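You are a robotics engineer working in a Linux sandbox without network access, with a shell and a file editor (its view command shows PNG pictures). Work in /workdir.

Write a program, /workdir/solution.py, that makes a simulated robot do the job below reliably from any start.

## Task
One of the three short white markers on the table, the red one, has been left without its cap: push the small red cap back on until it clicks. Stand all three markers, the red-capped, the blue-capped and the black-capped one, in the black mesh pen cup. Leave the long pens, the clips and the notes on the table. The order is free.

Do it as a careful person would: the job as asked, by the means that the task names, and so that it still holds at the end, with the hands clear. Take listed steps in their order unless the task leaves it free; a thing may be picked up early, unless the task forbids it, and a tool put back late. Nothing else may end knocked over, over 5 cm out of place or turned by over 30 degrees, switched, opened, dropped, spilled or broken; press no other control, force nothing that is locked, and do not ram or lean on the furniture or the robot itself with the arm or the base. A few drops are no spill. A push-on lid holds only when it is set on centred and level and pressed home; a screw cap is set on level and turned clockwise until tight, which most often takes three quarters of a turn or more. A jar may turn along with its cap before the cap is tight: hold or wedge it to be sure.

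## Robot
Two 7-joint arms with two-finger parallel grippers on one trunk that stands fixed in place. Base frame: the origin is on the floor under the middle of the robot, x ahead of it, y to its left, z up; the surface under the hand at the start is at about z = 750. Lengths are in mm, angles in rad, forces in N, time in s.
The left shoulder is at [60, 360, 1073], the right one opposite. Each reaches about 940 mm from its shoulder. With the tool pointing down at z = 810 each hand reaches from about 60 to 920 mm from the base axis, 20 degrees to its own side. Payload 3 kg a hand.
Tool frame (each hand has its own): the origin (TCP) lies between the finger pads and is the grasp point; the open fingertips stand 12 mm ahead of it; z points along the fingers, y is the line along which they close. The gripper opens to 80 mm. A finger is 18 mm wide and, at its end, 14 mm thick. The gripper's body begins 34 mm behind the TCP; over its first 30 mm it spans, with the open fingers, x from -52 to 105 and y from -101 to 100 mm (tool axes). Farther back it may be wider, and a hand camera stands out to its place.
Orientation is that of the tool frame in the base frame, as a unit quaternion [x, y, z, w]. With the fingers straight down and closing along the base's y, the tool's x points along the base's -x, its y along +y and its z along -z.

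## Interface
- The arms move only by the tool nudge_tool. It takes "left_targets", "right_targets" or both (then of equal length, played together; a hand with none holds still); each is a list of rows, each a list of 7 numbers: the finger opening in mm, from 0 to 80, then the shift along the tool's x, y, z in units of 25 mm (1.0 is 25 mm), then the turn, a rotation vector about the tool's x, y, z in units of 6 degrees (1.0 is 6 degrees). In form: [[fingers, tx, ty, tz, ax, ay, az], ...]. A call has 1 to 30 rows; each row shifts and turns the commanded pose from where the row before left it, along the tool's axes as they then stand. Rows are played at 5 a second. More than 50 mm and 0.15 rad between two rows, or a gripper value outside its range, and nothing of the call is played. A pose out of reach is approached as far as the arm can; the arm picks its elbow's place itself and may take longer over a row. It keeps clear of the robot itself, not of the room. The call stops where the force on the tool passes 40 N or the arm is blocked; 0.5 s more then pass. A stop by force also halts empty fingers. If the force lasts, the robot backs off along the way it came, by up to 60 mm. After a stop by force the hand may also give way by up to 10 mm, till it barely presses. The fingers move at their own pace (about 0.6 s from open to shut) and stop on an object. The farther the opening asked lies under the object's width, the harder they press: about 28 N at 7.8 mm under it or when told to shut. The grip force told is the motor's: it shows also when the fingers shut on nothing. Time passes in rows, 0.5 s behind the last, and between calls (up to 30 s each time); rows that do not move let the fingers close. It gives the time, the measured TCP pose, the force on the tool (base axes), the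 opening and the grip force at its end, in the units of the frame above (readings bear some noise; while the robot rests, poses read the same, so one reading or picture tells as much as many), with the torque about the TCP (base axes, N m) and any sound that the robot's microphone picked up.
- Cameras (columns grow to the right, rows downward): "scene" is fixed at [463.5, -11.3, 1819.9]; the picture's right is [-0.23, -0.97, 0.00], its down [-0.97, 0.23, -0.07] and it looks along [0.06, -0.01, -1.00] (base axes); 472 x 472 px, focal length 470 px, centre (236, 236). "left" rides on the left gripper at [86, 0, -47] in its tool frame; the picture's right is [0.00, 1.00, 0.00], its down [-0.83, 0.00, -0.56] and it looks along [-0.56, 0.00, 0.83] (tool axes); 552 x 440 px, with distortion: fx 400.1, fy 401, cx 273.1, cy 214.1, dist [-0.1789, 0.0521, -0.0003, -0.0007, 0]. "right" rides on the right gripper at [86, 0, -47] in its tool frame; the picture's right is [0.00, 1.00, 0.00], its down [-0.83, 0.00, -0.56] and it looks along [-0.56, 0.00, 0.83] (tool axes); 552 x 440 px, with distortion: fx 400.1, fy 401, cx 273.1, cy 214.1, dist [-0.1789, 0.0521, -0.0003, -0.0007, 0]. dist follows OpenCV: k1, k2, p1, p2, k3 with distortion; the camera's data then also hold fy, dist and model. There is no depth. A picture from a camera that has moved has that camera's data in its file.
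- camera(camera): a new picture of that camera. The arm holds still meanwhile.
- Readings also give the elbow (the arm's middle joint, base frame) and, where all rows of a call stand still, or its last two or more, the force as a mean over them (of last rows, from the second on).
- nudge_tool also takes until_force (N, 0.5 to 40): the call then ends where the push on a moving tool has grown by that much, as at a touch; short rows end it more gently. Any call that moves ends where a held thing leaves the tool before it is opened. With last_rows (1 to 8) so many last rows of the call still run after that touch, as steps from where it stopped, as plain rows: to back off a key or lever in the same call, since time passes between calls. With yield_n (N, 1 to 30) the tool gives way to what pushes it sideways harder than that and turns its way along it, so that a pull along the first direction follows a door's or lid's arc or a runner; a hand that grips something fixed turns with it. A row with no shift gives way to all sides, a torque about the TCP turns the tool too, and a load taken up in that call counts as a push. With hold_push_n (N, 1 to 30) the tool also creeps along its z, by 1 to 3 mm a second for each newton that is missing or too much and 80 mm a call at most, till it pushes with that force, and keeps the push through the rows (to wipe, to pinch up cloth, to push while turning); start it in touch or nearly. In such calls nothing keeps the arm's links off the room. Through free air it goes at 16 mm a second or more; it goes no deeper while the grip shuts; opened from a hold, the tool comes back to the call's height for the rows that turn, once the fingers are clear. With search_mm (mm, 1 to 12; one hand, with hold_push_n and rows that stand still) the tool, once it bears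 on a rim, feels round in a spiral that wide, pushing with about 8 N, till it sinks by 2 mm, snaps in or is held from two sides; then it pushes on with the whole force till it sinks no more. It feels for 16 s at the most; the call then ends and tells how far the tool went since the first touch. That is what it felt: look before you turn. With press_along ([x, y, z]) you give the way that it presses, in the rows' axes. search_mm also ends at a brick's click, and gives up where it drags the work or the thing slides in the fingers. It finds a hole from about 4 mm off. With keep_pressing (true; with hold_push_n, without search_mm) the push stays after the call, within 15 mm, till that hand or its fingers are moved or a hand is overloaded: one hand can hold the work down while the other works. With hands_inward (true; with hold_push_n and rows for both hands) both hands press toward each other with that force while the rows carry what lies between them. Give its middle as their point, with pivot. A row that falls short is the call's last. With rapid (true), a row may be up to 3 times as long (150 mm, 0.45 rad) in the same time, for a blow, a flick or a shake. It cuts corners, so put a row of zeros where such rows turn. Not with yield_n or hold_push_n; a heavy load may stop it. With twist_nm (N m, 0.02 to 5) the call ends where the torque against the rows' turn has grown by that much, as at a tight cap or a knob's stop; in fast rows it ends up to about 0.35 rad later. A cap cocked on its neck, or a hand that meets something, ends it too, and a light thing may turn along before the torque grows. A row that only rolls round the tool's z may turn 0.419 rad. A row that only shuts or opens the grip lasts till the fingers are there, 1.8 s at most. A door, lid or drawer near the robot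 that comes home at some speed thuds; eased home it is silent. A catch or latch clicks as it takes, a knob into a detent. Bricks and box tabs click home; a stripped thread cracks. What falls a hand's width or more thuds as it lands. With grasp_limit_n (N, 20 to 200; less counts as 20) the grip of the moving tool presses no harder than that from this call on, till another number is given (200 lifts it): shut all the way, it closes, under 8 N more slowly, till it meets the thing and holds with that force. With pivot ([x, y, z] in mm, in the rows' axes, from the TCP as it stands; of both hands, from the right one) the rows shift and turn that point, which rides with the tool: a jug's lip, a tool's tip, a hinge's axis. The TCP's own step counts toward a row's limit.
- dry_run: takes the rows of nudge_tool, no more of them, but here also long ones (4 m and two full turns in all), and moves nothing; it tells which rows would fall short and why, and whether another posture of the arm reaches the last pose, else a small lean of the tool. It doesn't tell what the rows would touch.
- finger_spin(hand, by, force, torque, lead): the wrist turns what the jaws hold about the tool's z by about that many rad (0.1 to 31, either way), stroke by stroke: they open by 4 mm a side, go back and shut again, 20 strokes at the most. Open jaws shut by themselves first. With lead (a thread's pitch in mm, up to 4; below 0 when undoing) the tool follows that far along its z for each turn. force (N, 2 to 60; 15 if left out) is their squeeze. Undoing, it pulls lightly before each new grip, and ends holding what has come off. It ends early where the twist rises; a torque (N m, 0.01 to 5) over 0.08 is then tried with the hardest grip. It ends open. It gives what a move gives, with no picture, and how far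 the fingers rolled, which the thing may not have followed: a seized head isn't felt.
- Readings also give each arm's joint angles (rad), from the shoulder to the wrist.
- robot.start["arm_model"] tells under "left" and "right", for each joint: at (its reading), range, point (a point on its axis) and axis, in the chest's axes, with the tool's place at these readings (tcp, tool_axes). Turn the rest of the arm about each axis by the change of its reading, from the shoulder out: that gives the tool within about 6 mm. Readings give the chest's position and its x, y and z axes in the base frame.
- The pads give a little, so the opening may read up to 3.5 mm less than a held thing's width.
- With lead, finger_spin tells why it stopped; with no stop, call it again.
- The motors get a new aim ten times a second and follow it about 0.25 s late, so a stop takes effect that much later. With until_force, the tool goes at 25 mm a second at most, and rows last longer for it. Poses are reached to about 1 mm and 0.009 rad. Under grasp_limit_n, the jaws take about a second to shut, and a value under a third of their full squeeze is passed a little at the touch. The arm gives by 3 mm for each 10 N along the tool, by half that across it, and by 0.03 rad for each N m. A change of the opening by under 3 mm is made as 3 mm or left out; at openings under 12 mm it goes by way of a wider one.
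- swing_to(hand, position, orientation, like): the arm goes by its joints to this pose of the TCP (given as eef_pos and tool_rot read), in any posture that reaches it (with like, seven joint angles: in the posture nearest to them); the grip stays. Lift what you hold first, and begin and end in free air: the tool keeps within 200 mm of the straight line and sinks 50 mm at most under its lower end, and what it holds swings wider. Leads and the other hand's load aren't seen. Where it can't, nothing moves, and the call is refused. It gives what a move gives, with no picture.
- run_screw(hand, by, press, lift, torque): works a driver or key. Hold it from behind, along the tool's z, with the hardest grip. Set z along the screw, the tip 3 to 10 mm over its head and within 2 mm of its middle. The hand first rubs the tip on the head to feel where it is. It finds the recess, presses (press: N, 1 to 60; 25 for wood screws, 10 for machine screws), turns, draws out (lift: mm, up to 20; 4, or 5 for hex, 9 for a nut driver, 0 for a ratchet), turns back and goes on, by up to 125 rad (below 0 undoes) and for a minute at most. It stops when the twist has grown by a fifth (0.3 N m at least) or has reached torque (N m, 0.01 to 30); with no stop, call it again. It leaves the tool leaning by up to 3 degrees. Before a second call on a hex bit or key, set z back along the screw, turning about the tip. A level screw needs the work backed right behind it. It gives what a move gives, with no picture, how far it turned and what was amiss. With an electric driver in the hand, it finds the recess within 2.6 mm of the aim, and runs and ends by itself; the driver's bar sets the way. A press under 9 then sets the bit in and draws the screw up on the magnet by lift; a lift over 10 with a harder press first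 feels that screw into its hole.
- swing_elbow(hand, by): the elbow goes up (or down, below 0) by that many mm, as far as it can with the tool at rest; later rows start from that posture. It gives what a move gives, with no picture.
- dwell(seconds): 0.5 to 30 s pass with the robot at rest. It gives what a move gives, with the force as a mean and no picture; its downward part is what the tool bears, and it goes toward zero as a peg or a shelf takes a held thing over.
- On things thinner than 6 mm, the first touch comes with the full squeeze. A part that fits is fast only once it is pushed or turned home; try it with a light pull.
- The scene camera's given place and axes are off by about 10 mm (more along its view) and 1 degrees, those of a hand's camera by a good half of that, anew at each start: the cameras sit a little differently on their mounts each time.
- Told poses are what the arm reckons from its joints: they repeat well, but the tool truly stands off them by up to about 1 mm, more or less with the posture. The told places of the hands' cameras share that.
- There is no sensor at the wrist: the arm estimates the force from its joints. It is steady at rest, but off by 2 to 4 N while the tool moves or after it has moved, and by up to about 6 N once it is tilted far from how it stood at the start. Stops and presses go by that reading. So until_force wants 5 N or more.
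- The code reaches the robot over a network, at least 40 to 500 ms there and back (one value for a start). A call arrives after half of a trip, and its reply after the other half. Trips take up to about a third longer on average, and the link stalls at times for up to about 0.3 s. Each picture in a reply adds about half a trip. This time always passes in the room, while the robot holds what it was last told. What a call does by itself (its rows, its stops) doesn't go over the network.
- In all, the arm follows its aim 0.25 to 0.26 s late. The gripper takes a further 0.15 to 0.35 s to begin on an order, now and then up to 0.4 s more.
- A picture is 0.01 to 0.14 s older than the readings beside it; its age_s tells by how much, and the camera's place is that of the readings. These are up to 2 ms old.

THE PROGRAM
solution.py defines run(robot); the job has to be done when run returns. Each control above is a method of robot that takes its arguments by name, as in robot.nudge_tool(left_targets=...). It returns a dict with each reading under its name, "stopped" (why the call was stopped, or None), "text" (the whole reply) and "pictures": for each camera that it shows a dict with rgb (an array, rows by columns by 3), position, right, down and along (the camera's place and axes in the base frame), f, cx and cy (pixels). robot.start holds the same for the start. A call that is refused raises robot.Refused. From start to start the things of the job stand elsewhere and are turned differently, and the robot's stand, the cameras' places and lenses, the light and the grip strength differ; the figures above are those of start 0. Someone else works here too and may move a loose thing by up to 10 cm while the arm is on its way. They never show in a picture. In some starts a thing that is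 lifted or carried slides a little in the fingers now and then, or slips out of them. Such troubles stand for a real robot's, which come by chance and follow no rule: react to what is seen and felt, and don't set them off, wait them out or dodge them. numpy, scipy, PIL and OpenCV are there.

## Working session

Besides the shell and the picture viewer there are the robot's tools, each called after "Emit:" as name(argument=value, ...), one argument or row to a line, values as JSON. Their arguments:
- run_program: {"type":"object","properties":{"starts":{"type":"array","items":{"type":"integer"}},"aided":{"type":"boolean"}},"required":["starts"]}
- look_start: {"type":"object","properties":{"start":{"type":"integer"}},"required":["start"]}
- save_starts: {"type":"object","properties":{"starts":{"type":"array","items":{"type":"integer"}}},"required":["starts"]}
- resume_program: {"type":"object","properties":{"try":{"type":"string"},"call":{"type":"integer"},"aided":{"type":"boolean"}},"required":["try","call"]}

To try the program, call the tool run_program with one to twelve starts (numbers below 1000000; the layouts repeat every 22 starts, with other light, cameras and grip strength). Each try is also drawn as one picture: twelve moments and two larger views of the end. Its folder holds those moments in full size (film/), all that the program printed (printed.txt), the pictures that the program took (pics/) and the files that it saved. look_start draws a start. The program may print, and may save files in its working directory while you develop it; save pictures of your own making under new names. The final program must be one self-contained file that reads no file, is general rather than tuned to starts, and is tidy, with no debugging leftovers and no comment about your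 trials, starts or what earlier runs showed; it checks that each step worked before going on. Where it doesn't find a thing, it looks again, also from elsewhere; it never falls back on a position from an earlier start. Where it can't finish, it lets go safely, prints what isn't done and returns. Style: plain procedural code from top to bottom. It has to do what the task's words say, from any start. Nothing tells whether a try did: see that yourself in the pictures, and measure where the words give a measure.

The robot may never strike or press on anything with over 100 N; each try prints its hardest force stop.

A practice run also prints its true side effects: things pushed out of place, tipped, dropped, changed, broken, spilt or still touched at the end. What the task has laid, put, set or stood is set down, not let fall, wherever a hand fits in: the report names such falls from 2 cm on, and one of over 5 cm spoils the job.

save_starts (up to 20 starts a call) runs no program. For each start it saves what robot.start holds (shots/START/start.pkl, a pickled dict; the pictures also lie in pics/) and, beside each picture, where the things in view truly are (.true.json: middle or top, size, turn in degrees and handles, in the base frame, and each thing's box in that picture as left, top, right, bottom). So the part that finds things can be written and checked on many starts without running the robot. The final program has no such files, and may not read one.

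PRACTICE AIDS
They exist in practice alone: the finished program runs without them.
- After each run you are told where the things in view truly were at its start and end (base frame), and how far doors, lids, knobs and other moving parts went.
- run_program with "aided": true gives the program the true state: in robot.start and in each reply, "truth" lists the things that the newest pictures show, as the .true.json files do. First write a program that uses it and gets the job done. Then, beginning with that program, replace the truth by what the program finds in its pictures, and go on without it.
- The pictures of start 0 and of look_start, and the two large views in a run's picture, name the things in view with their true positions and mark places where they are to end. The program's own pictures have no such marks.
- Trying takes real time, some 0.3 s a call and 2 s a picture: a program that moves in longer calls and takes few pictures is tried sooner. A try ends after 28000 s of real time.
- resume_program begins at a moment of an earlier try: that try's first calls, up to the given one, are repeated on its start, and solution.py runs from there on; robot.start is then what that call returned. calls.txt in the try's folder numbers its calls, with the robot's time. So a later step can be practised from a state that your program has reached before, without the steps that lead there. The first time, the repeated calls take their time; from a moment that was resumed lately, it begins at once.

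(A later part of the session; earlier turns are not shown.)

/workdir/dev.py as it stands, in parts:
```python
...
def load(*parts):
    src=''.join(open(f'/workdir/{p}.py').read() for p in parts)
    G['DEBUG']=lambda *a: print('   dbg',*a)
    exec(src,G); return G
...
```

```bash
cd /workdir && cat p_marker.py p_cap.py
```

```text
# ---------------------------------------------------------------- finding markers

CAP_LENGTH, CAP_RADIUS = 26.0, 5.5
BARE_LENGTH, BARREL_END, CAPPED_LENGTH = 91.0, 73.0, 99.0
HANGING_LENGTH = 95.0
INK = {'red': (0.85, 0.24, 0.2), 'blue': (0.2, 0.29, 0.75), 'black': (0.21, 0.21, 0.21)}
KINDS = (('red', False), ('red', True), ('blue', True), ('black', True))


def white_bars(camera, middle, half, step):
    """Places and headings of narrow white bars on the table, the clearest first."""
    colours, seen, points = top_view(camera, np.r_[middle[:2], TABLE + 5.0], half, step)
    white = np.where(seen, np.log(colours.min(-1) + 10.0), np.nan).astype(np.float32)
    size, flank = white.shape[0], int(round(9.0 / step))
    best, best_heading = np.zeros((size, size), np.float32), np.zeros((size, size))
    for degrees in range(0, 180, 4):
        turn = cv2.getRotationMatrix2D(((size - 1) / 2, (size - 1) / 2), -degrees, 1.0)
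        turn[:, 2] += size // 4
        upright = cv2.warpAffine(white, turn, (size * 3 // 2,) * 2, borderValue=np.nan)
        ridge = upright - np.maximum(np.roll(upright, flank, 1), np.roll(upright, -flank, 1))
        ridge = cv2.blur(np.nan_to_num(ridge), (int(4.0 / step) | 1, int(12.0 / step) | 1))
        ridge = cv2.erode(ridge, np.ones((int(42.0 / step) | 1, 1), np.uint8))
        ridge = cv2.warpAffine(ridge, turn, (size, size), flags=cv2.INTER_LINEAR | cv2.WARP_INVERSE_MAP)
        best_heading[ridge > best] = degrees
        best = np.maximum(best, ridge)
    bars = []
    while best.max() > 0.12 and len(bars) < 12:
        peak = np.unravel_index(np.argmax(best), best.shape)
        bars.append((points[peak], level(best_heading[peak])))
        offsets = points - points[peak]
        best[(np.abs(offsets @ bars[-1][1]) < 50.0) & (np.abs(offsets @ np.cross(UP, bars[-1][1])) < 8.0)] = 0.0
    return bars


def sideways(camera, place, direction):
    """The level step across a line that, seen by this camera, spans one millimetre of a round barrel."""
    side = np.cross(UP, direction)
    return side / (side @ unit(np.cross(camera['place'] - place, direction)))


def centre_line(camera, place, direction):
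    """Moves a rough line onto the middle of the white barrel under it."""
    along, across = np.arange(-24.0, 24.1, 1.0), np.arange(-12.0, 12.01, 0.25)
    for _ in range(2):
        side = sideways(camera, place, direction)
        white = np.log(sample(camera, grid(place, direction, along, side, across))[0].min(-1) + 10.0)
        rise = gaussian_filter1d(gaussian_filter1d(white, 3.0, axis=1, order=1), 2.0, axis=0)
        middles = across[20:-20][np.argmax(rise[:, :-40] - rise[:, 40:], axis=1)]
        slope, offset = least_squares(lambda line: np.polyval(line, along) - middles, [0.0, np.median(middles)],
                                      loss='soft_l1', f_scale=0.25).x
        place, direction = place + offset * side, unit(direction + slope * side)
    return place, direction


def marker_drawing(colour, capped, along, across, blur, shadow_at):
    """A marker from above, its rear end at along = 0: its colours, and how much of the ground's light remains."""
    if capped:
        radius = np.interp(along, [0, 1, 72.9, 73, 92, CAPPED_LENGTH], [4, 5, 5, 5.5, 5.5, 3.7], -1, -1)
    else:
        radius = np.interp(along, [0, 1, 72.9, 73, 81, 86, BARE_LENGTH], [4, 5, 5, 4, 4, 2, 0.8], -1, -1)
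    cover = np.clip(radius[:, None] - np.abs(across) + 0.5, 0.0, 1.0)
    white = (along > 5.0) & (along < (BARREL_END if capped else 86.0))
    paint = cover[..., None] * np.where(white[:, None], 1.0, INK[colour])[:, None]
    shadow = cv2.GaussianBlur(np.clip(radius[:, None] - np.abs(across - shadow_at) + 0.5, 0.0, 1.0), (0, 0), 3.0)
    light = (1.0 - cover) * (1.0 - 0.8 * shadow)
    return cv2.GaussianBlur(paint, (0, 0), blur), cv2.GaussianBlur(light, (0, 0), blur)[..., None]


def tones(colours):
    """Lightness, redness and blueness, from colours in which the barrel's white is 1."""
    return np.log(colours + 0.06) @ np.array([[0.3, 1.0, 0.0], [0.3, -1.0, -1.0], [0.3, 0.0, 1.0]])


def identify_marker(camera, place, direction):
    """Compares the bar at this line with drawings of the markers and gives the one that fits best."""
    along, across = np.arange(-80.0, 80.1, 1.0), np.arange(-14.0, 14.1, 1.0)
    inner = np.abs(across) <= 8.0
    starts = np.arange(-60, -15)
    rows = (along - starts[:, None] + 70).astype(int)
    blur = 0.8 * np.linalg.norm(place - camera['place']) / camera['f'][0] + 0.2
    fits = []
    for way in (direction, -direction):
        shadow_at = 5.0 * unit(camera['place'] - place) @ np.cross(UP, way)
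        strip, seen = sample(camera, grid(place, way, along, sideways(camera, place, way), across))
        strip = strip / np.median(strip[np.abs(along) <= 20.0][:, np.abs(across) <= 2.0], axis=(0, 1))
        ground = np.where((strip[:, :1].sum(-1) < strip[:, -1:].sum(-1))[..., None], strip[:, :1], strip[:, -1:])
        found, seen = tones(strip[:, inner]), seen[:, inner]
        plain = np.sum(seen[..., None] * (found - tones(ground)) ** 2, axis=(1, 2))
        for colour, capped in KINDS:
            paint, light = marker_drawing(colour, capped, np.arange(-70.0, 141.0), across, blur, shadow_at)
            drawn = tones(paint[:, inner][rows] + light[:, inner][rows] * ground)
            misfit = seen * np.sum((found - drawn) ** 2, axis=-1)
            errors = misfit.sum(axis=(1, 2))
            k = int(np.clip(np.argmin(errors), 1, len(starts) - 2))
            curve = max(errors[k - 1] - 2 * errors[k] + errors[k + 1], 1e-6)
            start = starts[k] + np.clip(0.5 * (errors[k - 1] - errors[k + 1]) / curve, -1.0, 1.0)
            body = (along > start - 4.0) & (along < start + (CAPPED_LENGTH if capped else BARE_LENGTH) + 4.0)
            spine = np.sqrt(misfit[k, int(starts[k] - along[0]):, 7:10])
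            flaw = max(np.median(spine[1:4]), np.percentile(spine[8:70], 90), np.median(spine[77:89]) / 1.5)
            fits.append({'colour': colour, 'capped': capped, 'rear': place + start * way, 'direction': way,
                         'error': errors[k], 'whole': bool(seen[body].all()),
                         'fit': (plain.sum() - errors[k]) / max(plain[body].sum(), 1e-6) - flaw})
    return min(fits, key=lambda fit: fit['error'])


def find_markers(camera, middle, half, step):
    return [identify_marker(camera, *centre_line(camera, *bar)) for bar in white_bars(camera, middle, half, step)]


# ---------------------------------------------------------------- finding the red cap and the cup

CUP_HEIGHT, CUP_RADIUS, CUP_FOOT_RADIUS, CUP_FLOOR = 96.0, 45.0, 42.5, 4.0
COMPASS = np.array([level(degrees) for degrees in range(0, 360, 15)])


def redness(colours):
    return (colours[..., 0] - colours[..., 1:].max(-1)) / (colours[..., 0] + 20.0)


def red_spots(camera, middle, half, step):
    """Places of small deep red things on the table, the clearest first."""
    colours, seen, points = top_view(camera, np.r_[middle[:2], TABLE + 8.0], half, step)
    red = (redness(colours) * seen).astype(np.float32)
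    spot = cv2.GaussianBlur(red, (0, 0), 3.5 / step) - 0.6 * cv2.GaussianBlur(red, (0, 0), 16.0 / step)
    spots = []
    while spot.max() > 0.2 and len(spots) < 4:
        peak = np.unravel_index(np.argmax(spot), spot.shape)
        spots.append(points[peak])
        DEBUG('spot', points[peak], spot[peak])
        spot[np.linalg.norm(points - points[peak], axis=-1) < 30.0] = 0.0
    return spots


def cap_outline(camera, spot):
    """How far the red patch at the spot reaches in each compass direction, or None if it is no cap."""
    step = 0.25
    colours, seen, points = top_view(camera, spot, 45.0, step)
    red = cv2.GaussianBlur(redness(colours), (0, 0), 1.0)
    distance = np.linalg.norm(points - spot, axis=-1)
    core = np.percentile(red[distance < 4.0], 60)
    for threshold in (0.55 * core, 0.8 * core):
        mask = cv2.morphologyEx((red > threshold).astype(np.uint8), cv2.MORPH_OPEN, np.ones((7, 7), np.uint8))
        labels = cv2.connectedComponents(mask)[1]
        patch = (labels == np.bincount(labels[distance < 4.0]).argmax()) & (mask > 0)
        whole = seen[cv2.dilate(patch.astype(np.uint8), np.ones((7, 7), np.uint8)) > 0].all()
        if core > 0.5 and whole and 80.0 < patch.sum() * step ** 2 < 650.0:
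            return camera['place'], spot[2], np.max(points[patch] @ COMPASS.T, axis=0)
    return None


def cap_rings(middle, mouth):
    """Points on the cap's edges, for the cap's middle and the direction in which its mouth opens."""
    rings = [np.c_[radius * COMPASS[:, :2], np.full(len(COMPASS), along)]
             for along, radius in ((CAP_LENGTH / 2, CAP_RADIUS), (-6.0, CAP_RADIUS), (-CAP_LENGTH / 2, 3.7))]
    axes = np.diag([1.0, mouth[2], mouth[2]]) if mouth[2] else np.c_[UP, np.cross(mouth, UP), mouth]
    return middle + np.vstack(rings) @ axes.T


def fit_cap(outlines, mouths):
    """The cap's pose that best explains its outlines, tried from each of the given directions of its mouth."""
    def pose(mouth, guess):
        height = CAP_LENGTH / 2 if mouth[2] else CAP_RADIUS
        return np.r_[guess[:2], TABLE + height], mouth if mouth[2] else level(heading(mouth) + guess[2])

    def misfit(guess, mouth):
        rings, errors = cap_rings(*pose(mouth, guess)), [0.002 * guess[2:3], 2.0 * guess[3:]]
        for eye, height, reach in outlines:
            shadow = eye + (rings - eye) * (height - eye[2]) / (rings[:, 2:] - eye[2])
            error = np.max(shadow @ COMPASS.T, axis=0) + guess[3] - reach
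            offset = COMPASS @ (2.0 * COMPASS.T @ error / len(COMPASS))
            errors.append(error - 0.7 * offset)
        return np.concatenate(errors)

    first = np.r_[2.0 * COMPASS[:, :2].T @ outlines[0][2] / len(COMPASS), 0.0, 0.0]
    fits = [(least_squares(misfit, first, args=(mouth,), diff_step=1e-5, x_scale=[1, 1, 5, 1]), mouth) for mouth in mouths]
    DEBUG('fits', [(f'{heading(pose(m, f.x)[1]):.0f}/{m[2]:.0f}', round(float(np.sqrt(np.mean(f.fun ** 2))), 2), round(f.x[3], 1)) for f, m in fits])
    best, mouth = min(fits, key=lambda fit: fit[0].cost)
    middle, mouth = pose(mouth, best.x)
    return {'middle': middle, 'mouth': mouth, 'error': np.sqrt(np.mean(best.fun ** 2))}


def cup_contrast(camera, places, margin):
    """For each place: how much darker than its surroundings the outline of a cup standing there is."""
    toward = np.r_[camera['place'][:2], TABLE] - places[:, None]
    flare = (CUP_RADIUS - CUP_FOOT_RADIUS) / CUP_HEIGHT * (camera['place'][2] - TABLE)
    wall_shows = (np.sum(toward * COMPASS, axis=-1) > CUP_FOOT_RADIUS + flare)[..., None]
    radius = np.where(wall_shows, CUP_FOOT_RADIUS, CUP_RADIUS)
    middle = places[:, None] + np.where(wall_shows, 0.0, CUP_HEIGHT) * UP
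    (inside, seen_inside), (outside, seen_outside) = (sample(camera, middle + (radius + away) * COMPASS)
                                                      for away in (-margin, margin))
    contrast = np.log((outside.mean(-1) + 5.0) / (inside.mean(-1) + 5.0))
    return np.mean(np.clip(contrast, -0.5, 0.5) * (seen_inside & seen_outside), axis=1)


def find_cup(camera, middle, half):
    """The rough middle of the cup's foot and the contrast of its outline."""
    margin, offsets = 7.0, np.arange(-half, half + 1.0, 5.0)
    blur = 0.4 * margin * camera['f'][0] / np.linalg.norm(middle - camera['place'])
    places = grid(middle, level(0), offsets, level(90), offsets).reshape(-1, 3)
    contrast = cup_contrast(dict(camera, rgb=cv2.GaussianBlur(camera['rgb'], (0, 0), blur)), places, margin)
    DEBUG('cup', places[np.argmax(contrast)], contrast.max().round(2), contrast[np.linalg.norm(places - places[np.argmax(contrast)], axis=1) > 60].max(initial=0).round(2))
    return places[np.argmax(contrast)], contrast.max()


def centre_cup(camera, cup):
    """Refines the cup's place by fitting a circle to its rim, seen from above."""
    radii = np.arange(CUP_RADIUS - 11.0, CUP_RADIUS + 9.0, 0.25)
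    rays = cup + CUP_HEIGHT * UP + COMPASS[:, None] * radii[:, None]
    shade = np.log(sample(camera, rays)[0].mean(-1) + 5.0)
    edges = radii[np.argmax(gaussian_filter1d(shade, 3.0, axis=1, order=1, mode='nearest'), axis=1)]
    circle = least_squares(lambda circle: COMPASS[:, :2] @ circle[:2] + circle[2] - edges, [0.0, 0.0, CUP_RADIUS],
                           loss='soft_l1', f_scale=0.3).x
    return cup + np.r_[circle[:2], 0.0]


def colours_in_cup(camera, cup):
    """Which of white, blue and red show through the cup's opening."""
    step = 0.5
    colours, seen, points = top_view(camera, cup + CUP_HEIGHT * UP, CUP_RADIUS, step)
    colours = cv2.GaussianBlur(colours, (0, 0), 1.5)
    inside = seen & (np.linalg.norm((points - cup)[..., :2], axis=-1) < CUP_RADIUS - 3.0)
    masks = {'white': colours.min(-1) > 2.0 * np.median(colours.mean(-1)[inside]) + 30.0,
             'blue': redness(colours[..., ::-1]) > 0.35, 'red': redness(colours) > 0.4}
    areas = {name: step ** 2 * cv2.morphologyEx((mask & inside).astype(np.uint8), cv2.MORPH_OPEN, np.ones((6, 6), np.uint8)).sum()
             for name, mask in masks.items()}
    DEBUG('in cup', areas)
    return {name for name, area in areas.items() if area > 25.0}


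# ---------------------------------------------------------------- measuring what the hands hold

def tip_and_mouth(camera, tip, way, across):
    """The red tip and the cap's near end, as offsets along way and across from where the tip should be."""
    step = 0.25
    along, aside = np.arange(-22.0, 36.0, step), np.arange(-16.0, 16.0, step)
    colours, seen = sample(camera, grid(tip, way, along, across, aside))
    red = cv2.GaussianBlur(redness(colours) * seen, (0, 0), 1.0)
    places = np.stack(np.meshgrid(along, aside, indexing='ij'), -1)
    deepest = max(np.percentile(red, 99.8), 0.55)
    for share in (0.7, 0.8, 0.9):
        count, labels = cv2.connectedComponents((red > share * deepest).astype(np.uint8))
        patches = sorted((labels == label for label in range(1, count)), key=lambda patch: -red[patch].max())
        tips = [places[patch] for patch in patches
                if 3.0 < patch.sum() * step ** 2 < 30.0 and np.ptp(places[patch][:, 1]) < 5.0]
        if not tips:
            continue
        point = np.array([tips[0][:, 0].max(), tips[0][:, 1].mean()])
        for cap in (places[patch] for patch in patches):
            mouth = cap[:, 0].min()
            if mouth > point[0] and np.ptp(cap[:, 0]) > 2.5 and np.ptp(cap[:, 1]) > 6.0:
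                rim = cap[cap[:, 0] < mouth + 1.8, 1]
                return point, {'mouth': np.array([mouth, (rim.min() + rim.max()) / 2]), 'width': np.ptp(rim)}
        return point, None
    return None, None


def barrel_end(camera, expected, way, across):
    """How far beyond the expected point the white barrel meets the cap, or None if that doesn't show."""
    along, surface = np.arange(-25.0, 25.0, 0.25), expected + 5.0 * np.cross(across, way)
    white = np.log(sample(camera, grid(surface, way, along, across, np.arange(-2.0, 2.1)))[0].min(-1) + 10.0).mean(1)
    drop = white[:-16] - white[16:]
    edge = np.argmin(gaussian_filter1d(white, 4.0, order=1))
    return along[edge] if drop.max() > 0.5 else None
```

```bash
cd /workdir && cat p_debug.py build.sh lg.sh sm.sh tmp/m1.py; ./lg.sh 012_start29 | awk '/^25[0-9]\.|^2[6-9][0-9]\.|^3[0-5][0-9]\./,0' | cut -c1-260 | head -90
```

```text
# ---- development harness
import pickle, sys
np.set_printoptions(precision=1, suppress=True, linewidth=250)
LOG = open('log.txt', 'w'); SHOTS = []; TRUE = {}
def DEBUG(*a): print('   ', *a, file=LOG, flush=True)
def _where():
    f = sys._getframe(2); names = []
    while f and f.f_code.co_name != 'run':
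        if f.f_code.co_name not in ('play', 'move', 'shift', 'look', 'take_picture', 'travel', 'bring_to_cup'): names.append(f.f_code.co_name)
        f = f.f_back
    return '<'.join(names[:2])
def _truth(r):
    t = r.get('truth')
    if t:
        TRUE['now'] = [(x['name'], x['centre'], x.get('yaw'), x.get('tilt')) for x in t if 'marker' in x['name'] or x['name'] == 'pen cup']
def DEBUG_MOVE(state, h, goal):
    r = state['reading']; _truth(r); p, R = told_pose(r, h); c, Rc = goal
    print(f"{r['time']:.1f}", _where(), h[0], p, 'e', p - c, round(float(np.degrees(Rot.from_matrix(Rc.T @ R).magnitude())), 1), 'F', r[h + '_contact_force'], 'w', [(r[k + '_grip_width'], r[k + '_finger_force']) for k in HANDS], 'q7', r[h + '_joint angles'][6], r.get('heard') or '', (r['stopped'] or '')[:75], file=LOG, flush=True)
def DEBUG_SHOT(state, name, r):
    _truth(r)
    p = dict(r['pictures'][name]); p['rgb'] = cv2.imencode('.png', p['rgb'])[1]
    SHOTS.append(dict(tag=_where(), cam=name, pic=p, told=dict(state['pose']), mount=dict(state['mount']), told_mount=state['told mount'], held=pickle.loads(pickle.dumps(state['held'])), cup=state.get('cup'), true=TRUE.get('now')))
    print('  shot', len(SHOTS) - 1, name, SHOTS[-1]['tag'], [(n.replace(' marker', '').replace('marker ', ''), [round(v) for v in c], y, t) for n, c, y, t in TRUE.get('now', [])], file=LOG, flush=True)
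_run = run
def run(robot):
    try: _run(robot)
    finally: pickle.dump(SHOTS, open('shots.pkl', 'wb'))
#!/bin/bash
# build.sh dev | final
cd /workdir
if [ "$1" = final ]; then cat p_motion.py p_camera.py p_marker.py p_cap.py p_flow.py | grep -v DEBUG > solution.py
else cat p_motion.py p_camera.py p_marker.py p_cap.py p_flow.py p_debug.py > solution.py; fi
python3 -m py_compile solution.py && wc -l solution.py
#!/bin/bash
sed -e "s/np.float64//g; s/array//g" /workdir/runs/$1/log.txt
#!/bin/bash
# summary of runs with this prefix
for d in /workdir/runs/$1*; do r=$(basename $d); echo "== $r"
/workdir/lg.sh $r | grep "!!!\|left the tool\|thud\|pop" | cut -c1-200
/workdir/lg.sh $r | grep -o "slide .*\|cup touch.*\|line up \[[^]]*\]" | paste -s | cut -c1-400
/workdir/lg.sh $r | grep "snap" | grep -o "F \[[^]]*\]"
/workdir/lg.sh $r | grep "^  shot" | tail -1 | grep -o "('\(red\|blue\|black\|pen cup\)[^)]*)" | paste -s
done
import sys; sys.path.insert(0,'/workdir')
import dev, cv2, numpy as np
run=sys.argv[1]; S=dev.shots(run)
idx=[int(a) for a in sys.argv[4:]]
if not idx: print([(i,s['cam'][0],s['tag']) for i,s in enumerate(S)]); sys.exit()
cols=int(sys.argv[2]); sc=float(sys.argv[3])
ims=[]
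for i in idx:
    im=cv2.resize(np.ascontiguousarray(S[i]['pic']['rgb'][...,::-1]),(int(552*sc),int(440*sc)),interpolation=cv2.INTER_AREA)
    cv2.putText(im,f"{i} {S[i]['cam']} {S[i]['tag']}",(3,14),0,0.5,(0,255,255),1); ims.append(im)
while len(ims)%cols: ims.append(np.zeros_like(ims[0]))
cv2.imwrite('/workdir/tmp/m.png',np.vstack([np.hstack(ims[i:i+cols]) for i in range(0,len(ims),cols)]))
251.0 set_fingers<close_on l [460.   21.5 770.3] e [-0.7 -0.3 -0.1] 0.4 F [-0.8, -2.1, 1.2] w [(9.9, 33.6), (8.8, 34.6)] q7 -0.948  
    held {'grip': ([ 0.5, -0. , -0.7]), 'direction': ([-0., -0.,  1.]), 'ahead': 21.0, 'pitch': 0.0}
252.3 close_on<pick_up_cap l [460.4  21.7 800.9] e [0.4 0.2 0.6] 0.1 F [-0.1, -0.9, 0.7] w [(9.9, 34.3), (8.8, 33.6)] q7 -0.923  
254.0 meet<push_cap_on r [ 481.8 -227.6  890.3] e [-0.3  0.2  0.1] 0.3 F [0.2, 0.0, -0.2] w [(9.9, 34.7), (8.8, 33.6)] q7 1.22  
256.0 meet<push_cap_on r [ 481.3 -227.6  850.2] e [-0.8  0.2  0. ] 0.1 F [1.1, -1.3, 1.7] w [(9.9, 34.0), (8.8, 33.7)] q7 0.853  
260.0 meet<push_cap_on l [459.1 152.8 918.8] e [  1.9 -64.3 -16.2] 35.2 F [-1.6, 0.1, 1.2] w [(0.0, 24.9), (8.8, 34.3)] q7 -0.862 thud stopped in row 16 (left hand): the held thing left the tool; the commanded 
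    !!! setback stopped in row 16 (left hand): the held thing left the tool; the commanded pose is now the measured one
260.9 set_fingers<clear_hands l [459.1 152.9 918.8] e [0.  0.1 0. ] 0.2 F [-1.0, 0.7, 1.1] w [(0.0, 25.1), (8.8, 33.9)] q7 -0.86  
262.3 set_fingers<clear_hands l [459.1 152.8 918.8] e [ 0.  -0.1  0. ] 0.0 F [-1.0, 0.7, 1.2] w [(25.8, 0.1), (8.8, 34.2)] q7 -0.86  
263.3 set_fingers<clear_hands r [ 481.6 -228.2  850.2] e [0. 0. 0.] 0.0 F [1.5, 0.2, 1.8] w [(25.8, 0.0), (8.8, 34.0)] q7 0.853  
266.4 park<clear_hands l [400.6 430.  999.1] e [ 0.6  0.  -0.9] 0.4 F [-1.4, 1.9, 1.3] w [(25.8, 0.0), (8.8, 33.8)] q7 -0.106  
272.6 put_down<clear_hands r [ 452.6 -149.3  777.1] e [-0.2  0.6 -0.9] 0.3 F [0.1, 0.2, 1.0] w [(25.8, 0.1), (8.8, 34.0)] q7 0.485  
275.5 feel<put_down r [ 453.8 -149.8  764.5] e [ 1.2 -0.5 13.4] 0.2 F [3.8, 0.2, 1.0] w [(25.8, 0.1), (8.8, 33.9)] q7 0.499  stopped in row 11 (right hand): the force on the tool changed by as much as
276.9 set_fingers<put_down r [ 453.8 -149.8  764.5] e [0. 0. 0.] 0.0 F [3.6, 0.2, 0.8] w [(25.8, 0.1), (25.8, 0.1)] q7 0.499  
280.3 park<put_down r [ 399.9 -431.4  999.8] e [-0.1 -1.4 -0.2] 0.5 F [1.0, 0.6, 0.3] w [(25.8, 0.2), (25.8, 0.0)] q7 -0.574  
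  shot 22 scene survey [('red', [435, -160, 755], 118.0, 90), ('pen cup', [781, 132, 799], 31.0, 0), ('cap', [465, 152, 755], 106.0, 90)]
    cup [805. 110. 750.] 0.5 0.21
287.1 hover_over_cup<search_cup l [780.8 119.  976.1] e [ 0.6  0.7 -0.7] 0.4 F [-0.9, 1.0, 0.4] w [(25.8, 0.1), (25.8, 0.0)] q7 -3.124  
  shot 23 left hover_over_cup<search_cup [('red', [435, -160, 755], 118.0, 90), ('pen cup', [781, 132, 799], 31.0, 0), ('blue', [769, 145, 797], 132.0, 25), ('black', [767, 135, 797], -176.0, 26), ('cap', [753, 148, 833], 132.0, 25), ('cap', [750, 138, 832], -
    cup [785. 135. 750.] 0.48 0.19
    over cup [805. 110. 750.] [785. 135. 750.] 0.48
    rim [781.8 135.2 750. ]
    in cup {'white': (309.75), 'blue': (263.75), 'red': (0.0)}
    === attempt red {'black': 1, 'blue': 1, 'red': 2} {'black', 'blue'}
    scene markers [('red', False, ([ 419., -209.,  755.]), 28, 0.23)]
294.2 park<view_place l [400.  429.7 999.7] e [ 0.  -0.3 -0.3] 0.2 F [0.2, -0.6, 0.7] w [(25.8, 0.1), (25.8, 0.0)] q7 -0.093  
296.4 view_place<search_marker r [ 426.5 -194.2  886.2] e [0.4 0.9 1.2] 0.4 F [0.8, -0.4, 0.8] w [(25.8, 0.0), (25.8, 0.1)] q7 -0.257  
  shot 24 right search_marker [('red', [435, -160, 755], 118.0, 90), ('pen cup', [781, 132, 799], 31.0, 0), ('blue', [769, 145, 797], 132.0, 25), ('black', [767, 135, 797], -176.0, 26)]
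    markers [('red', False, ([ 478.8, -137.3,  755. ]), (-152.0), 0.3, True)]
    spot [484. 126. 758.] 0.44756076
    spot [ 498. -166.  758.] 0.20827194
299.2 park<view_place r [ 398.9 -430.  1000.5] e [-1.1  0.   0.5] 0.3 F [1.2, 2.0, -0.5] w [(25.8, 0.0), (25.8, 0.2)] q7 -0.565  
301.6 view_place<search_cap l [448.7 142.2 886.2] e [-0.6 -0.2  1.2] 0.2 F [-1.2, 0.1, 0.7] w [(25.8, 0.1), (25.8, 0.1)] q7 0.016  
  shot 25 left search_cap [('red', [435, -160, 755], 118.0, 90), ('pen cup', [781, 132, 799], 31.0, 0), ('cap', [465, 152, 755], 106.0, 90)]
    spot [458. 151. 758.] 0.4752921
    fits [('-180/-1', 2.68, (1.7)), ('14/0', 0.78, (-0.4)), ('91/0', 4.79, (-0.3)), ('-166/0', 0.4, (-0.4)), ('-87/0', 4.85, (-0.3))]
    cap {'middle': ([465.2, 151.6, 755.5]), 'mouth': ([-1. , -0.2,  0. ]), 'error': (0.3987808490603559)}
305.4 view_place<search_cap l [468.3 191.8 885.1] e [0.4 0.3 0.1] 0.4 F [-1.1, -1.0, 0.4] w [(25.8, 0.0), (25.8, 0.1)] q7 -1.309  
  shot 26 left search_cap [('red', [435, -160, 755], 118.0, 90), ('pen cup', [781, 132, 799], 31.0, 0), ('cap', [465, 152, 755], 106.0, 90)]
    spot [464.2 155.6 758. ] 0.50914145
    fits [('-180/-1', 3.67, (1.4)), ('15/0', 0.86, (-0.3)), ('17/0', 0.83, (-0.3)), ('-166/0', 0.44, (-0.3)), ('-166/0', 0.44, (-0.3)), ('-164/0', 0.43, (-0.3)), ('15/0', 0.86, (-0.3))]
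    cap {'middle': ([465.1, 152.5, 755.5]), 'mouth': ([-1. , -0.3,  0. ]), 'error': (0.43475490298897296)}
309.2 park<pick_up_marker l [ 402.   429.2 1001.7] e [ 2.  -0.8  1.7] 0.2 F [0.2, -0.2, -0.5] w [(25.8, 0.0), (25.8, 0.2)] q7 -0.185  
311.8 pick_up_marker r [ 456.1 -149.6  884.2] e [ 0.4  0.  -0.8] 0.2 F [0.6, 0.1, 1.2] w [(25.8, 0.0), (25.8, 0.0)] q7 0.319  
  shot 27 right pick_up_marker [('red', [435, -160, 755], 118.0, 90), ('pen cup', [781, 132, 799], 31.0, 0)]
    markers [('red', False, ([ 477.2, -137.9,  755. ]), (-152.1), 0.47, True)]
313.9 close_on<pick_up_marker r [ 453.8 -149.6  791.4] e [-0.2  0.6 -0.2] 0.2 F [0.4, -0.4, 0.5] w [(25.8, 0.1), (25.8, 0.0)] q7 0.452  
316.0 feel<close_on r [ 454.9 -150.3  769. ] e [ 0.9 -0.1  0.4] 0.2 F [1.1, -0.7, 1.1] w [(25.8, 0.0), (25.8, 0.0)] q7 0.487  
318.0 feel<close_on r [ 454.9 -150.5  764.5] e [ 0.  -0.2  9.5] 0.2 F [-0.8, -0.2, 1.3] w [(25.8, 0.1), (25.8, 0.0)] q7 0.49  stopped in row 6 (right hand): the force on the tool changed by as much as 
319.4 set_fingers<close_on r [ 454.9 -150.5  764.5] e [0. 0. 0.] 0.2 F [-0.6, 0.0, 0.7] w [(25.8, 0.1), (8.8, 34.3)] q7 0.49  
    held {'grip': ([ 0.3,  0. , 10.1]), 'direction': ([ 1. , -0. ,  0.3]), 'ahead': 62.0, 'pitch': 18.0}
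320.8 close_on<pick_up_marker r [ 454.6 -150.4  794.2] e [-0.3  0.1 -0.3] 0.0 F [0.9, -1.6, 0.1] w [(25.8, 0.0), (8.8, 34.4)] q7 0.45  
325.6  r [ 469.7 -360.5  883.8] e [-0.3 -0.5 -1.2] 0.2 F [1.6, 0.0, -0.3] w [(25.8, 0.0), (8.8, 33.9)] q7 0.85  
328.1 pick_up_cap l [469.9 153.5 884.8] e [ 0.2 -0.3 -0.2] 0.2 F [-1.1, -0.2, 0.5] w [(34.0, 0.2), (8.8, 34.0)] q7 0.548  
  shot 28 left pick_up_cap [('red', [464, -339, 873], 14.0, 89), ('pen cup', [781, 132, 799], 31.0, 0), ('cap', [465, 152, 755], 106.0, 90)]
    spot [460.1 149.5 758. ] 0.46522766
    fits [('-164/0', 0.3, (-0.3))]
    cap {'middle': ([466.4, 151.1, 755.5]), 'mouth': ([-1. , -0.3,  0. ]), 'error': (0.30299773751035397)}
330.1 pick_up_cap l [470.4 153.2 810. ] e [-0.6  0.8  0. ] 0.1 F [-1.4, -0.6, 1.2] w [(34.0, 0.1), (8.8, 34.3)] q7 0.553  
  shot 29 left pick_up_cap [('red', [464, -339, 873], 14.0, 89), ('pen cup', [781, 132, 799], 31.0, 0), ('cap', [465, 152, 755], 106.0, 90)]
    spot [459.4 150.1 758. ] 0.4603657
    fits [('-164/0', 0.3, (-0.4))]
    cap {'middle': ([465.8, 151.1, 755.5]), 'mouth': ([-1. , -0.3,  0. ]), 'error': (0.3016148813265386)}
332.3 close_on<pick_up_cap l [470.2 152.4 791.3] e [-0.2 -0.  -0.8] 0.4 F [-1.1, 0.3, 0.1] w [(25.8, 0.0), (8.8, 33.8)] q7 0.552  
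334.2 feel<close_on l [470.6 152.4 769.6] e [ 0.2 -0.   0.5] 0.1 F [-1.2, -1.1, 1.0] w [(25.8, 0.1), (8.8, 34.1)] q7 0.552  
336.2 feel<close_on l [471.  152.6 764.8] e [0.4 0.2 9.2] 0.1 F [-2.3, -0.3, 1.2] w [(25.8, 0.0), (8.8, 33.8)] q7 0.552  stopped in row 6 (left hand): the force on the tool changed by as much as w
337.6 set_fingers<close_on l [471.1 152.6 764.8] e [0.1 0.  0. ] 0.0 F [-2.1, -0.3, 1.2] w [(9.5, 33.7), (8.8, 34.0)] q7 0.552  
    held {'grip': ([0.4, 0. , 9.9]), 'direction': ([0.9, 0. , 0.3]), 'ahead': 15.0, 'pitch': 18.0}
338.9 close_on<pick_up_cap l [470.5 151.9 795. ] e [-0.6 -0.7  0.2] 0.0 F [-1.4, -0.6, -0.2] w [(9.5, 34.0), (8.8, 34.1)] q7 0.552  
340.5 meet<push_cap_on r [ 482.6 -229.3  885.5] e [-0.   0.5  0.5] 0.6 F [0.9, -1.0, -0.1] w [(9.5, 33.7), (8.8, 33.7)] q7 1.178  
343.6 meet<push_cap_on r [ 482.3 -230.3  844.8] e [-0.3 -0.5 -0.2] 0.8 F [1.2, -1.1, 3.2] w [(9.5, 34.0), (8.8, 34.3)] q7 0.654  stopped in row 10 (right hand): the force on the tool passed its limit at 4
    !!! setback stopped in row 10 (right hand): the force on the tool passed its limit at 40 N (the readings are from after the stop); the commanded pose is now the measured one
344.6 set_fingers<clear_hands l [470.6 152.2 794.8] e [-0.1 -0.2  0.1] 0.0 F [-0.6, -1.7, 0.9] w [(9.5, 34.6), (8.8, 33.8)] q7 0.552  
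345.6 set_fingers<clear_hands r [ 482.2 -230.4  845. ] e [0. 0. 0.] 0.1 F [0.5, -0.1, 3.5] w [(9.5, 34.2), (8.8, 34.0)] q7 0.654  
349.1 put_down<clear_hands l [495.4 157.5 777.2] e [-0.2  0.1 -0.8] 0.3 F [-2.2, -0.5, 1.1] w [(9.5, 34.4), (8.8, 34.2)] q7 0.143  
352.3 feel<put_down l [494.8 157.1 764.8] e [-0.6 -0.4 13.6] 0.5 F [-0.8, 0.3, 1.7] w [(9.5, 33.5), (8.8, 34.0)] q7 0.147  stopped in row 12 (left hand): the force on the tool changed by as much as 
353.6 set_fingers<put_down l [494.8 157.1 764.8] e [0. 0. 0.] 0.1 F [-0.5, 0.0, 1.4] w [(25.5, 0.1), (8.8, 34.0)] q7 0.147  
357.0 park<put_down l [398.3 430.8 999.3] e [-1.7  0.8 -0.7] 0.4 F [-0.7, -0.9, 1.9] w [(25.5, 0.1), (8.8, 33.9)] q7 -0.19  
363.2 put_down<clear_hands r [453.3 -75.6 884.8] e [-0.4 -0.4 -0.6] 0.4 F [2.0, -1.4, 0.5] w [(25.5, 0.1), (8.8, 34.5)] q7 0.326  
365.1 put_down<clear_hands r [450.7 -62.6 778.5] e [-0.7  0.2  0.5] 0.5 F [0.6, 0.4, 1.4] w [(25.5, 0.0), (8.8, 34.2)] q7 0.41  
367.9 feel<put_down r [450.5 -63.4 766.5] e [-0.2 -0.8 14. ] 0.1 F [1.4, -0.3, 2.0] w [(25.5, 0.1), (8.8, 33.9)] q7 0.428  stopped in row 10 (right hand): the force on the tool changed by as much as
369.3 set_fingers<put_down r [450.5 -63.3 766.5] e [0.  0.1 0. ] 0.0 F [1.3, -0.2, 2.1] w [(25.5, 0.1), (25.8, 0.0)] q7 0.428  
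372.8 park<put_down r [ 399.1 -429.3 1000. ] e [-0.9  0.7  0. ] 0.4 F [1.1, 0.9, -1.2] w [(25.5, 0.1), (25.8, 0.0)] q7 -0.473  
  shot 30 scene survey [('red', [433, -77, 755], 127.0, 90), ('pen cup', [781, 132, 799], 31.0, 0), ('cap', [490, 159, 755], 65.0, 90)]
    cup [805. 110. 750.] 0.5 0.21
379.6 hover_over_cup<search_cup l [780.  117.9 976.7] e [-0.2 -0.4 -0.1] 0.4 F [-0.5, 1.1, 0.7] w [(25.5, 0.1), (25.8, 0.2)] q7 -3.058  
  shot 31 left hover_over_cup<search_cup [('red', [433, -77, 755], 127.0, 90), ('pen cup', [781, 132, 799], 31.0, 0), ('blue', [769, 145, 797], 132.0, 25), ('black', [767, 135, 797], -176.0, 26), ('cap', [753, 148, 833], 132.0, 25), ('cap', [750, 138, 832], -1
    cup [785. 135. 750.] 0.48 0.19
    over cup [805. 110. 750.] [785. 135. 750.] 0.48
    rim [783.1 135.9 750. ]
```

```bash
cd /workdir && ./lg.sh 012_start29 | awk '/^4[0-9][0-9]\./,0' | grep -v "^    \(fits\|spot\|cup\|cap\|markers\)" | grep "meet\|line\|push\|hand_over" | cut -c1-230 | head -50; ls runs/012_start29 runs/012_start29/film; grep -n "34[0-5]\.[0-9]" runs/012_start29/calls.txt | head; cat runs/012_start29/printed.txt
```

```text
435.3 meet<push_cap_on r [ 482.6 -229.1  885.4] e [0.  0.4 0.3] 0.3 F [0.0, -2.6, -0.3] w [(9.9, 33.6), (8.8, 33.7)] q7 1.143  
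438.1 meet<push_cap_on r [ 482.  -228.9  845.2] e [-0.6  0.6  0.1] 0.3 F [-0.5, -0.4, 8.4] w [(9.9, 34.0), (8.8, 34.7)] q7 0.538  
444.2 meet<push_cap_on l [479.  174.4 953.3] e [ 0.4 -0.2 -0.2] 0.1 F [-1.9, -2.8, 1.3] w [(9.9, 34.1), (8.8, 33.6)] q7 -2.374  
445.7 meet<push_cap_on l [476.8 177.1 962.5] e [0.1 0.3 0.4] 0.2 F [-3.2, -1.7, 1.0] w [(9.9, 33.9), (8.8, 33.6)] q7 -2.608  
447.8 meet<push_cap_on r [482.8 -28.7 845.2] e [0.2 0.8 0.1] 0.2 F [0.5, -1.9, 2.5] w [(9.9, 34.0), (8.8, 33.8)] q7 0.496  
449.3 meet<push_cap_on l [476.9  26.6 962.5] e [ 0.2 -0.2  0.4] 0.2 F [-2.4, -2.5, 1.1] w [(9.9, 33.8), (8.8, 34.0)] q7 -2.496  
451.7 feel<meet l [479.4  15.  929. ] e [-0.4 -0.2 -0.2] 0.0 F [-3.2, -2.9, 2.5] w [(9.9, 34.1), (8.8, 33.7)] q7 -2.515  
  shot 38 right line_up_cap<push_cap_on [('red', [479, -14, 862], -12.0, 20), ('pen cup', [781, 132, 799], 31.0, 0), ('cap', [471, 8, 926], -79.0, 20)]
  shot 39 left line_up_cap<push_cap_on [('red', [479, -14, 862], -12.0, 20), ('pen cup', [781, 132, 799], 31.0, 0), ('cap', [471, 8, 926], -79.0, 20)]
    line up [-0.8  1.9  1.3] [-0.5 -1.2] {'mouth': ([11., -2.]), 'width': (9.5)}
453.5 line_up_cap<push_cap_on l [481.4  14.7 928.6] e [ 0.7 -1.6  0.9] 0.1 F [-1.8, -2.8, 0.9] w [(9.9, 33.7), (8.8, 33.6)] q7 -2.513  
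  shot 40 right line_up_cap<push_cap_on [('red', [479, -14, 862], -12.0, 20), ('pen cup', [781, 132, 799], 31.0, 0), ('cap', [473, 8, 926], -79.0, 20)]
  shot 41 left line_up_cap<push_cap_on [('red', [479, -14, 862], -12.0, 20), ('pen cup', [781, 132, 799], 31.0, 0), ('cap', [473, 8, 926], -79.0, 20)]
    line up [-0.5 -0.1 -0. ] [-0.5 -1.5] {'mouth': ([10.8,  0. ]), 'width': (9.5)}
457.7 feel<push_cap_on l [483.2   7.4 907.6] e [ 0.4 -1.9  1.1] 0.1 F [-2.2, -2.5, 0.9] w [(9.9, 33.6), (8.8, 34.1)] q7 -2.524  
458.9 push_cap_on l [483.2   6.2 905.3] e [-0.2 -0.5 -0.4] 0.0 F [-2.0, -3.3, 1.2] w [(9.9, 34.0), (8.8, 33.9)] q7 -2.525  
460.0 push_cap_on l [483.8   5.6 903.8] e [0.4 0.1 0.4] 0.0 F [-2.8, -3.5, 1.5] w [(9.9, 33.9), (8.8, 34.2)] q7 -2.524  
461.2 push_cap_on l [484.1   5.8 902.5] e [0.1 0.9 0.6] 0.1 F [-2.7, -3.7, 4.1] w [(9.9, 33.6), (8.8, 34.3)] q7 -2.525  
462.3 push_cap_on l [484.5   5.2 901.6] e [0.2 0.1 1. ] 0.1 F [-3.1, -2.3, 7.2] w [(9.9, 33.2), (8.8, 34.2)] q7 -2.525  
463.5 push_cap_on l [484.6   4.2 900.3] e [-0.1 -0.3  0.6] 0.1 F [-3.5, 0.0, 9.9] w [(9.9, 34.0), (8.8, 33.9)] q7 -2.527 snap 
464.9 set_fingers<push_cap_on l [484.6   4.2 898.3] e [ 0.  0. -2.] 0.0 F [-2.4, -2.8, 1.8] w [(43.9, 0.0), (8.8, 34.3)] q7 -2.529  
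466.4 push_cap_on l [479.9  20.1 945.5] e [-0.5 -0.5  0.2] 0.2 F [-2.5, -3.4, -0.3] w [(43.9, 0.1), (8.8, 33.9)] q7 -2.501  
469.4 meet<hand_over r [ 483.1 -228.2  889.5] e [0.8 0.4 0.2] 0.5 F [1.8, -0.7, 0.4] w [(43.9, 0.1), (8.8, 34.2)] q7 1.136  
471.5 meet<hand_over r [ 481.4 -228.5  849.5] e [-0.9  0.1  0.2] 0.3 F [0.4, -0.6, 1.3] w [(43.9, 0.1), (8.8, 34.2)] q7 0.616  
477.6 meet<hand_over l [460.1 186.9 937.8] e [ 0.1 -0.3  0.2] 0.3 F [-0.8, -2.2, 2.4] w [(43.9, 0.1), (8.8, 33.6)] q7 -0.988  
479.6 meet<hand_over l [456.4 218.  936.3] e [ 0.  -0.1  0.1] 0.5 F [-0.6, -2.7, 2.1] w [(43.9, 0.0), (8.8, 34.9)] q7 -0.731  
481.6 meet<hand_over r [483.  -28.4 849.3] e [0.7 0.2 0. ] 0.2 F [0.4, -0.9, 0.7] w [(43.9, 0.1), (8.8, 34.4)] q7 0.695  
483.9 meet<hand_over l [456.8  68.7 935.8] e [ 0.4  0.6 -0.4] 0.4 F [-1.5, -1.3, 0.6] w [(43.9, 0.0), (8.8, 34.0)] q7 -0.642  
486.3 feel<meet l [462.7  44.1 911.2] e [-0.1 -0.1 -0.3] 0.0 F [-1.2, -1.2, 2.6] w [(43.9, 0.1), (8.8, 34.0)] q7 -0.796  
  shot 42 right hand_over [('red', [477, -8, 858], -5.0, 43), ('pen cup', [781, 132, 799], 31.0, 0), ('cap', [471, 18, 887], -79.0, 43)]
489.4 feel<hand_over l [469.3  25.6 893.6] e [ 0.6 -0.4  0.6] 0.0 F [-2.0, -0.2, 2.1] w [(43.9, 0.0), (8.8, 34.5)] q7 -0.922  
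491.0 set_fingers<hand_over l [469.2  25.6 893.5] e [-0.1  0.  -0.1] 0.1 F [-1.9, -0.1, 2.7] w [(10.5, 34.2), (8.8, 33.6)] q7 -0.922  
492.2 set_fingers<hand_over r [482.6 -28.3 849.5] e [ 0.  -0.1  0. ] 0.0 F [1.1, -1.9, 1.5] w [(10.5, 33.9), (29.9, 0.0)] q7 0.693  
494.7 hand_over r [ 481.6 -198.7  929.6] e [-1.  -0.4  0.1] 0.1 F [1.1, 1.0, 1.3] w [(10.5, 33.6), (29.9, 0.1)] q7 0.705  
499.1 park<hand_over r [ 400.5 -429.1 1000. ] e [0.5 0.9 0. ] 0.3 F [0.6, 0.7, 0.3] w [(10.5, 33.7), (29.9, 0.0)] q7 -0.682  
runs/012_start29:
calls.txt
film
film.png
log.txt
pics
printed.txt
shots.pkl
solution.py

runs/012_start29/film:
00_0s.png
01_23s.png
02_63s.png
03_95s.png
04_114s.png
05_146s.png
06_191s.png
07_243s.png
08_296s.png
09_368s.png
10_461s.png
11_545s.png
145:145 340.5 s nudge_tool
146:146 343.6 s nudge_tool
147:147 344.6 s nudge_tool
148:148 345.6 s nudge_tool
Starting over: stopped in row 16 (left hand): the held thing left the tool; the commanded pose is now the measured one
Starting over: stopped in row 10 (right hand): the force on the tool passed its limit at 40 N (the readings are from after the stop); the commanded pose is now the measured one
All three markers are in the cup.
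```

View /workdir/runs/012_start29/film/10_461s.png

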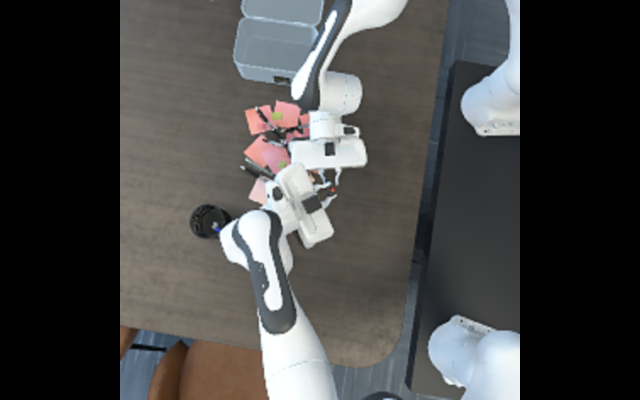

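```bash
cd /workdir && cat kin.py; python3 -c "
import json
for s in (0,7):
    t=json.load(open(f'shots/{s}/pics/000_scene.true.json')) if __import__('os').path.exists(f'shots/{s}/pics/000_scene.true.json') else None
    print(s, [ (x['name'],x.get('centre'),x.get('size')) for x in (t if isinstance(t,list) else t.get('things',t))] if t else __import__('os').listdir(f'shots/{s}'))
"
```

```text
import numpy as np, pickle
from scipy.spatial.transform import Rotation as Rot
S=pickle.load(open('shots/0/start.pkl','rb'))
AM=S['arm_model']; CH=np.array([0,0,1073.])
def fk(h,q):
    m=AM[h]; R=np.eye(3); t=np.zeros(3); P=[];A=[]
    for i in range(7):
        p=np.array(m['point'][i]); a=np.array(m['axis'][i]); a=a/np.linalg.norm(a)
        P.append(R@p+t+CH); A.append(R@a)
        Ri=Rot.from_rotvec(a*(q[i]-m['at'][i])).as_matrix()
        t=t+R@(p-Ri@p); R=R@Ri
    return R@np.array(m['tcp'])+t+CH, R@np.array(m['tool_axes']).T, np.array(P), np.array(A)
def ik(h,p,R,q0=None,it=150):
    m=AM[h]; lo,hi=np.array(m['range']).T; q=np.array(m['at'] if q0 is None else q0,float); qr=np.array([0,0.2,0,1.8,0,1.2,-0.7])
    for k in range(it):
        x,Rx,P,A=fk(h,q)
        e=np.r_[(p-x)/300,Rot.from_matrix(R@Rx.T).as_rotvec()]
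        J=np.vstack([np.cross(A,x-P).T/300,A.T])
        n=np.linalg.norm(e); e=e*min(1,0.2/max(n,1e-9))
        Ji=J.T@np.linalg.inv(J@J.T+1e-4*np.eye(6))
        g=-(q-(lo+hi)/2)/((hi-lo)/2); g=g**3
        q=np.clip(q+Ji@e+0.1*(np.eye(7)-Ji@J)@g*(k<it-10),lo,hi)
    return q,n,np.minimum(q-lo,hi-q)
0 [('red marker', [809.0, -156.0, 755.0], [10.0, 10.0, 91.0]), ('pen cup', [752.0, 140.0, 799.0], [90.0, 90.0, 97.0]), ('blue marker', [469.0, -135.0, 755.0], [10.0, 10.0, 91.0]), ('black marker', [543.0, 129.0, 755.0], [10.0, 10.0, 91.0]), ('black pen button', [689.0, -180.0, 767.0], None), ('gel pen', [638.0, -242.0, 755.0], [15.0, 11.0, 135.0]), ('medium pink clip jaw', [654.0, -215.0, 756.0], None), ('medium binder clip', [653.0, -216.0, 753.0], [17.0, 25.0, 7.0]), ('upper medium pink clip handle', [666.0, -196.0, 754.0], None), ('black pen button', [572.0, -272.0, 756.0], None), ('memo note', [607.0, -257.0, 750.0], None), ('black pen refill', [700.0, -218.0, 756.0], None), ('lower medium pink clip handle', [666.0, -196.0, 752.0], None), ('pen cap', [632.0, -161.0, 755.0], [13.0, 11.0, 40.0]), ('black pen refill', [686.0, -181.0, 755.0], None), ('memo note', [643.0, -183.0, 751.0], None)]
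7 [('red marker', [759.0, -105.0, 755.0], [10.0, 10.0, 91.0]), ('pen cup', [781.0, 132.0, 799.0], [90.0, 90.0, 97.0]), ('blue marker', [419.0, -84.0, 755.0], [10.0, 10.0, 91.0]), ('black marker', [493.0, 179.0, 755.0], [10.0, 10.0, 91.0]), ('pen cap', [579.0, -121.0, 757.0], [13.0, 11.0, 40.0]), ('black pen button', [637.0, -134.0, 767.0], None), ('gel pen', [588.0, -192.0, 755.0], [15.0, 11.0, 135.0]), ('black pen button', [522.0, -222.0, 756.0], None), ('medium pink clip jaw', [604.0, -165.0, 756.0], None), ('gel pen', [595.0, -75.0, 761.0], [15.0, 11.0, 135.0]), ('memo note', [546.0, -105.0, 750.0], None), ('memo note', [557.0, -207.0, 750.0], None), ('medium binder clip', [603.0, -165.0, 753.0], [17.0, 25.0, 7.0]), ('memo note', [593.0, -133.0, 751.0], None), ('upper medium pink clip handle', [616.0, -145.0, 754.0], None), ('upper small pink clip handle', [565.0, -67.0, 754.0], None)]
```

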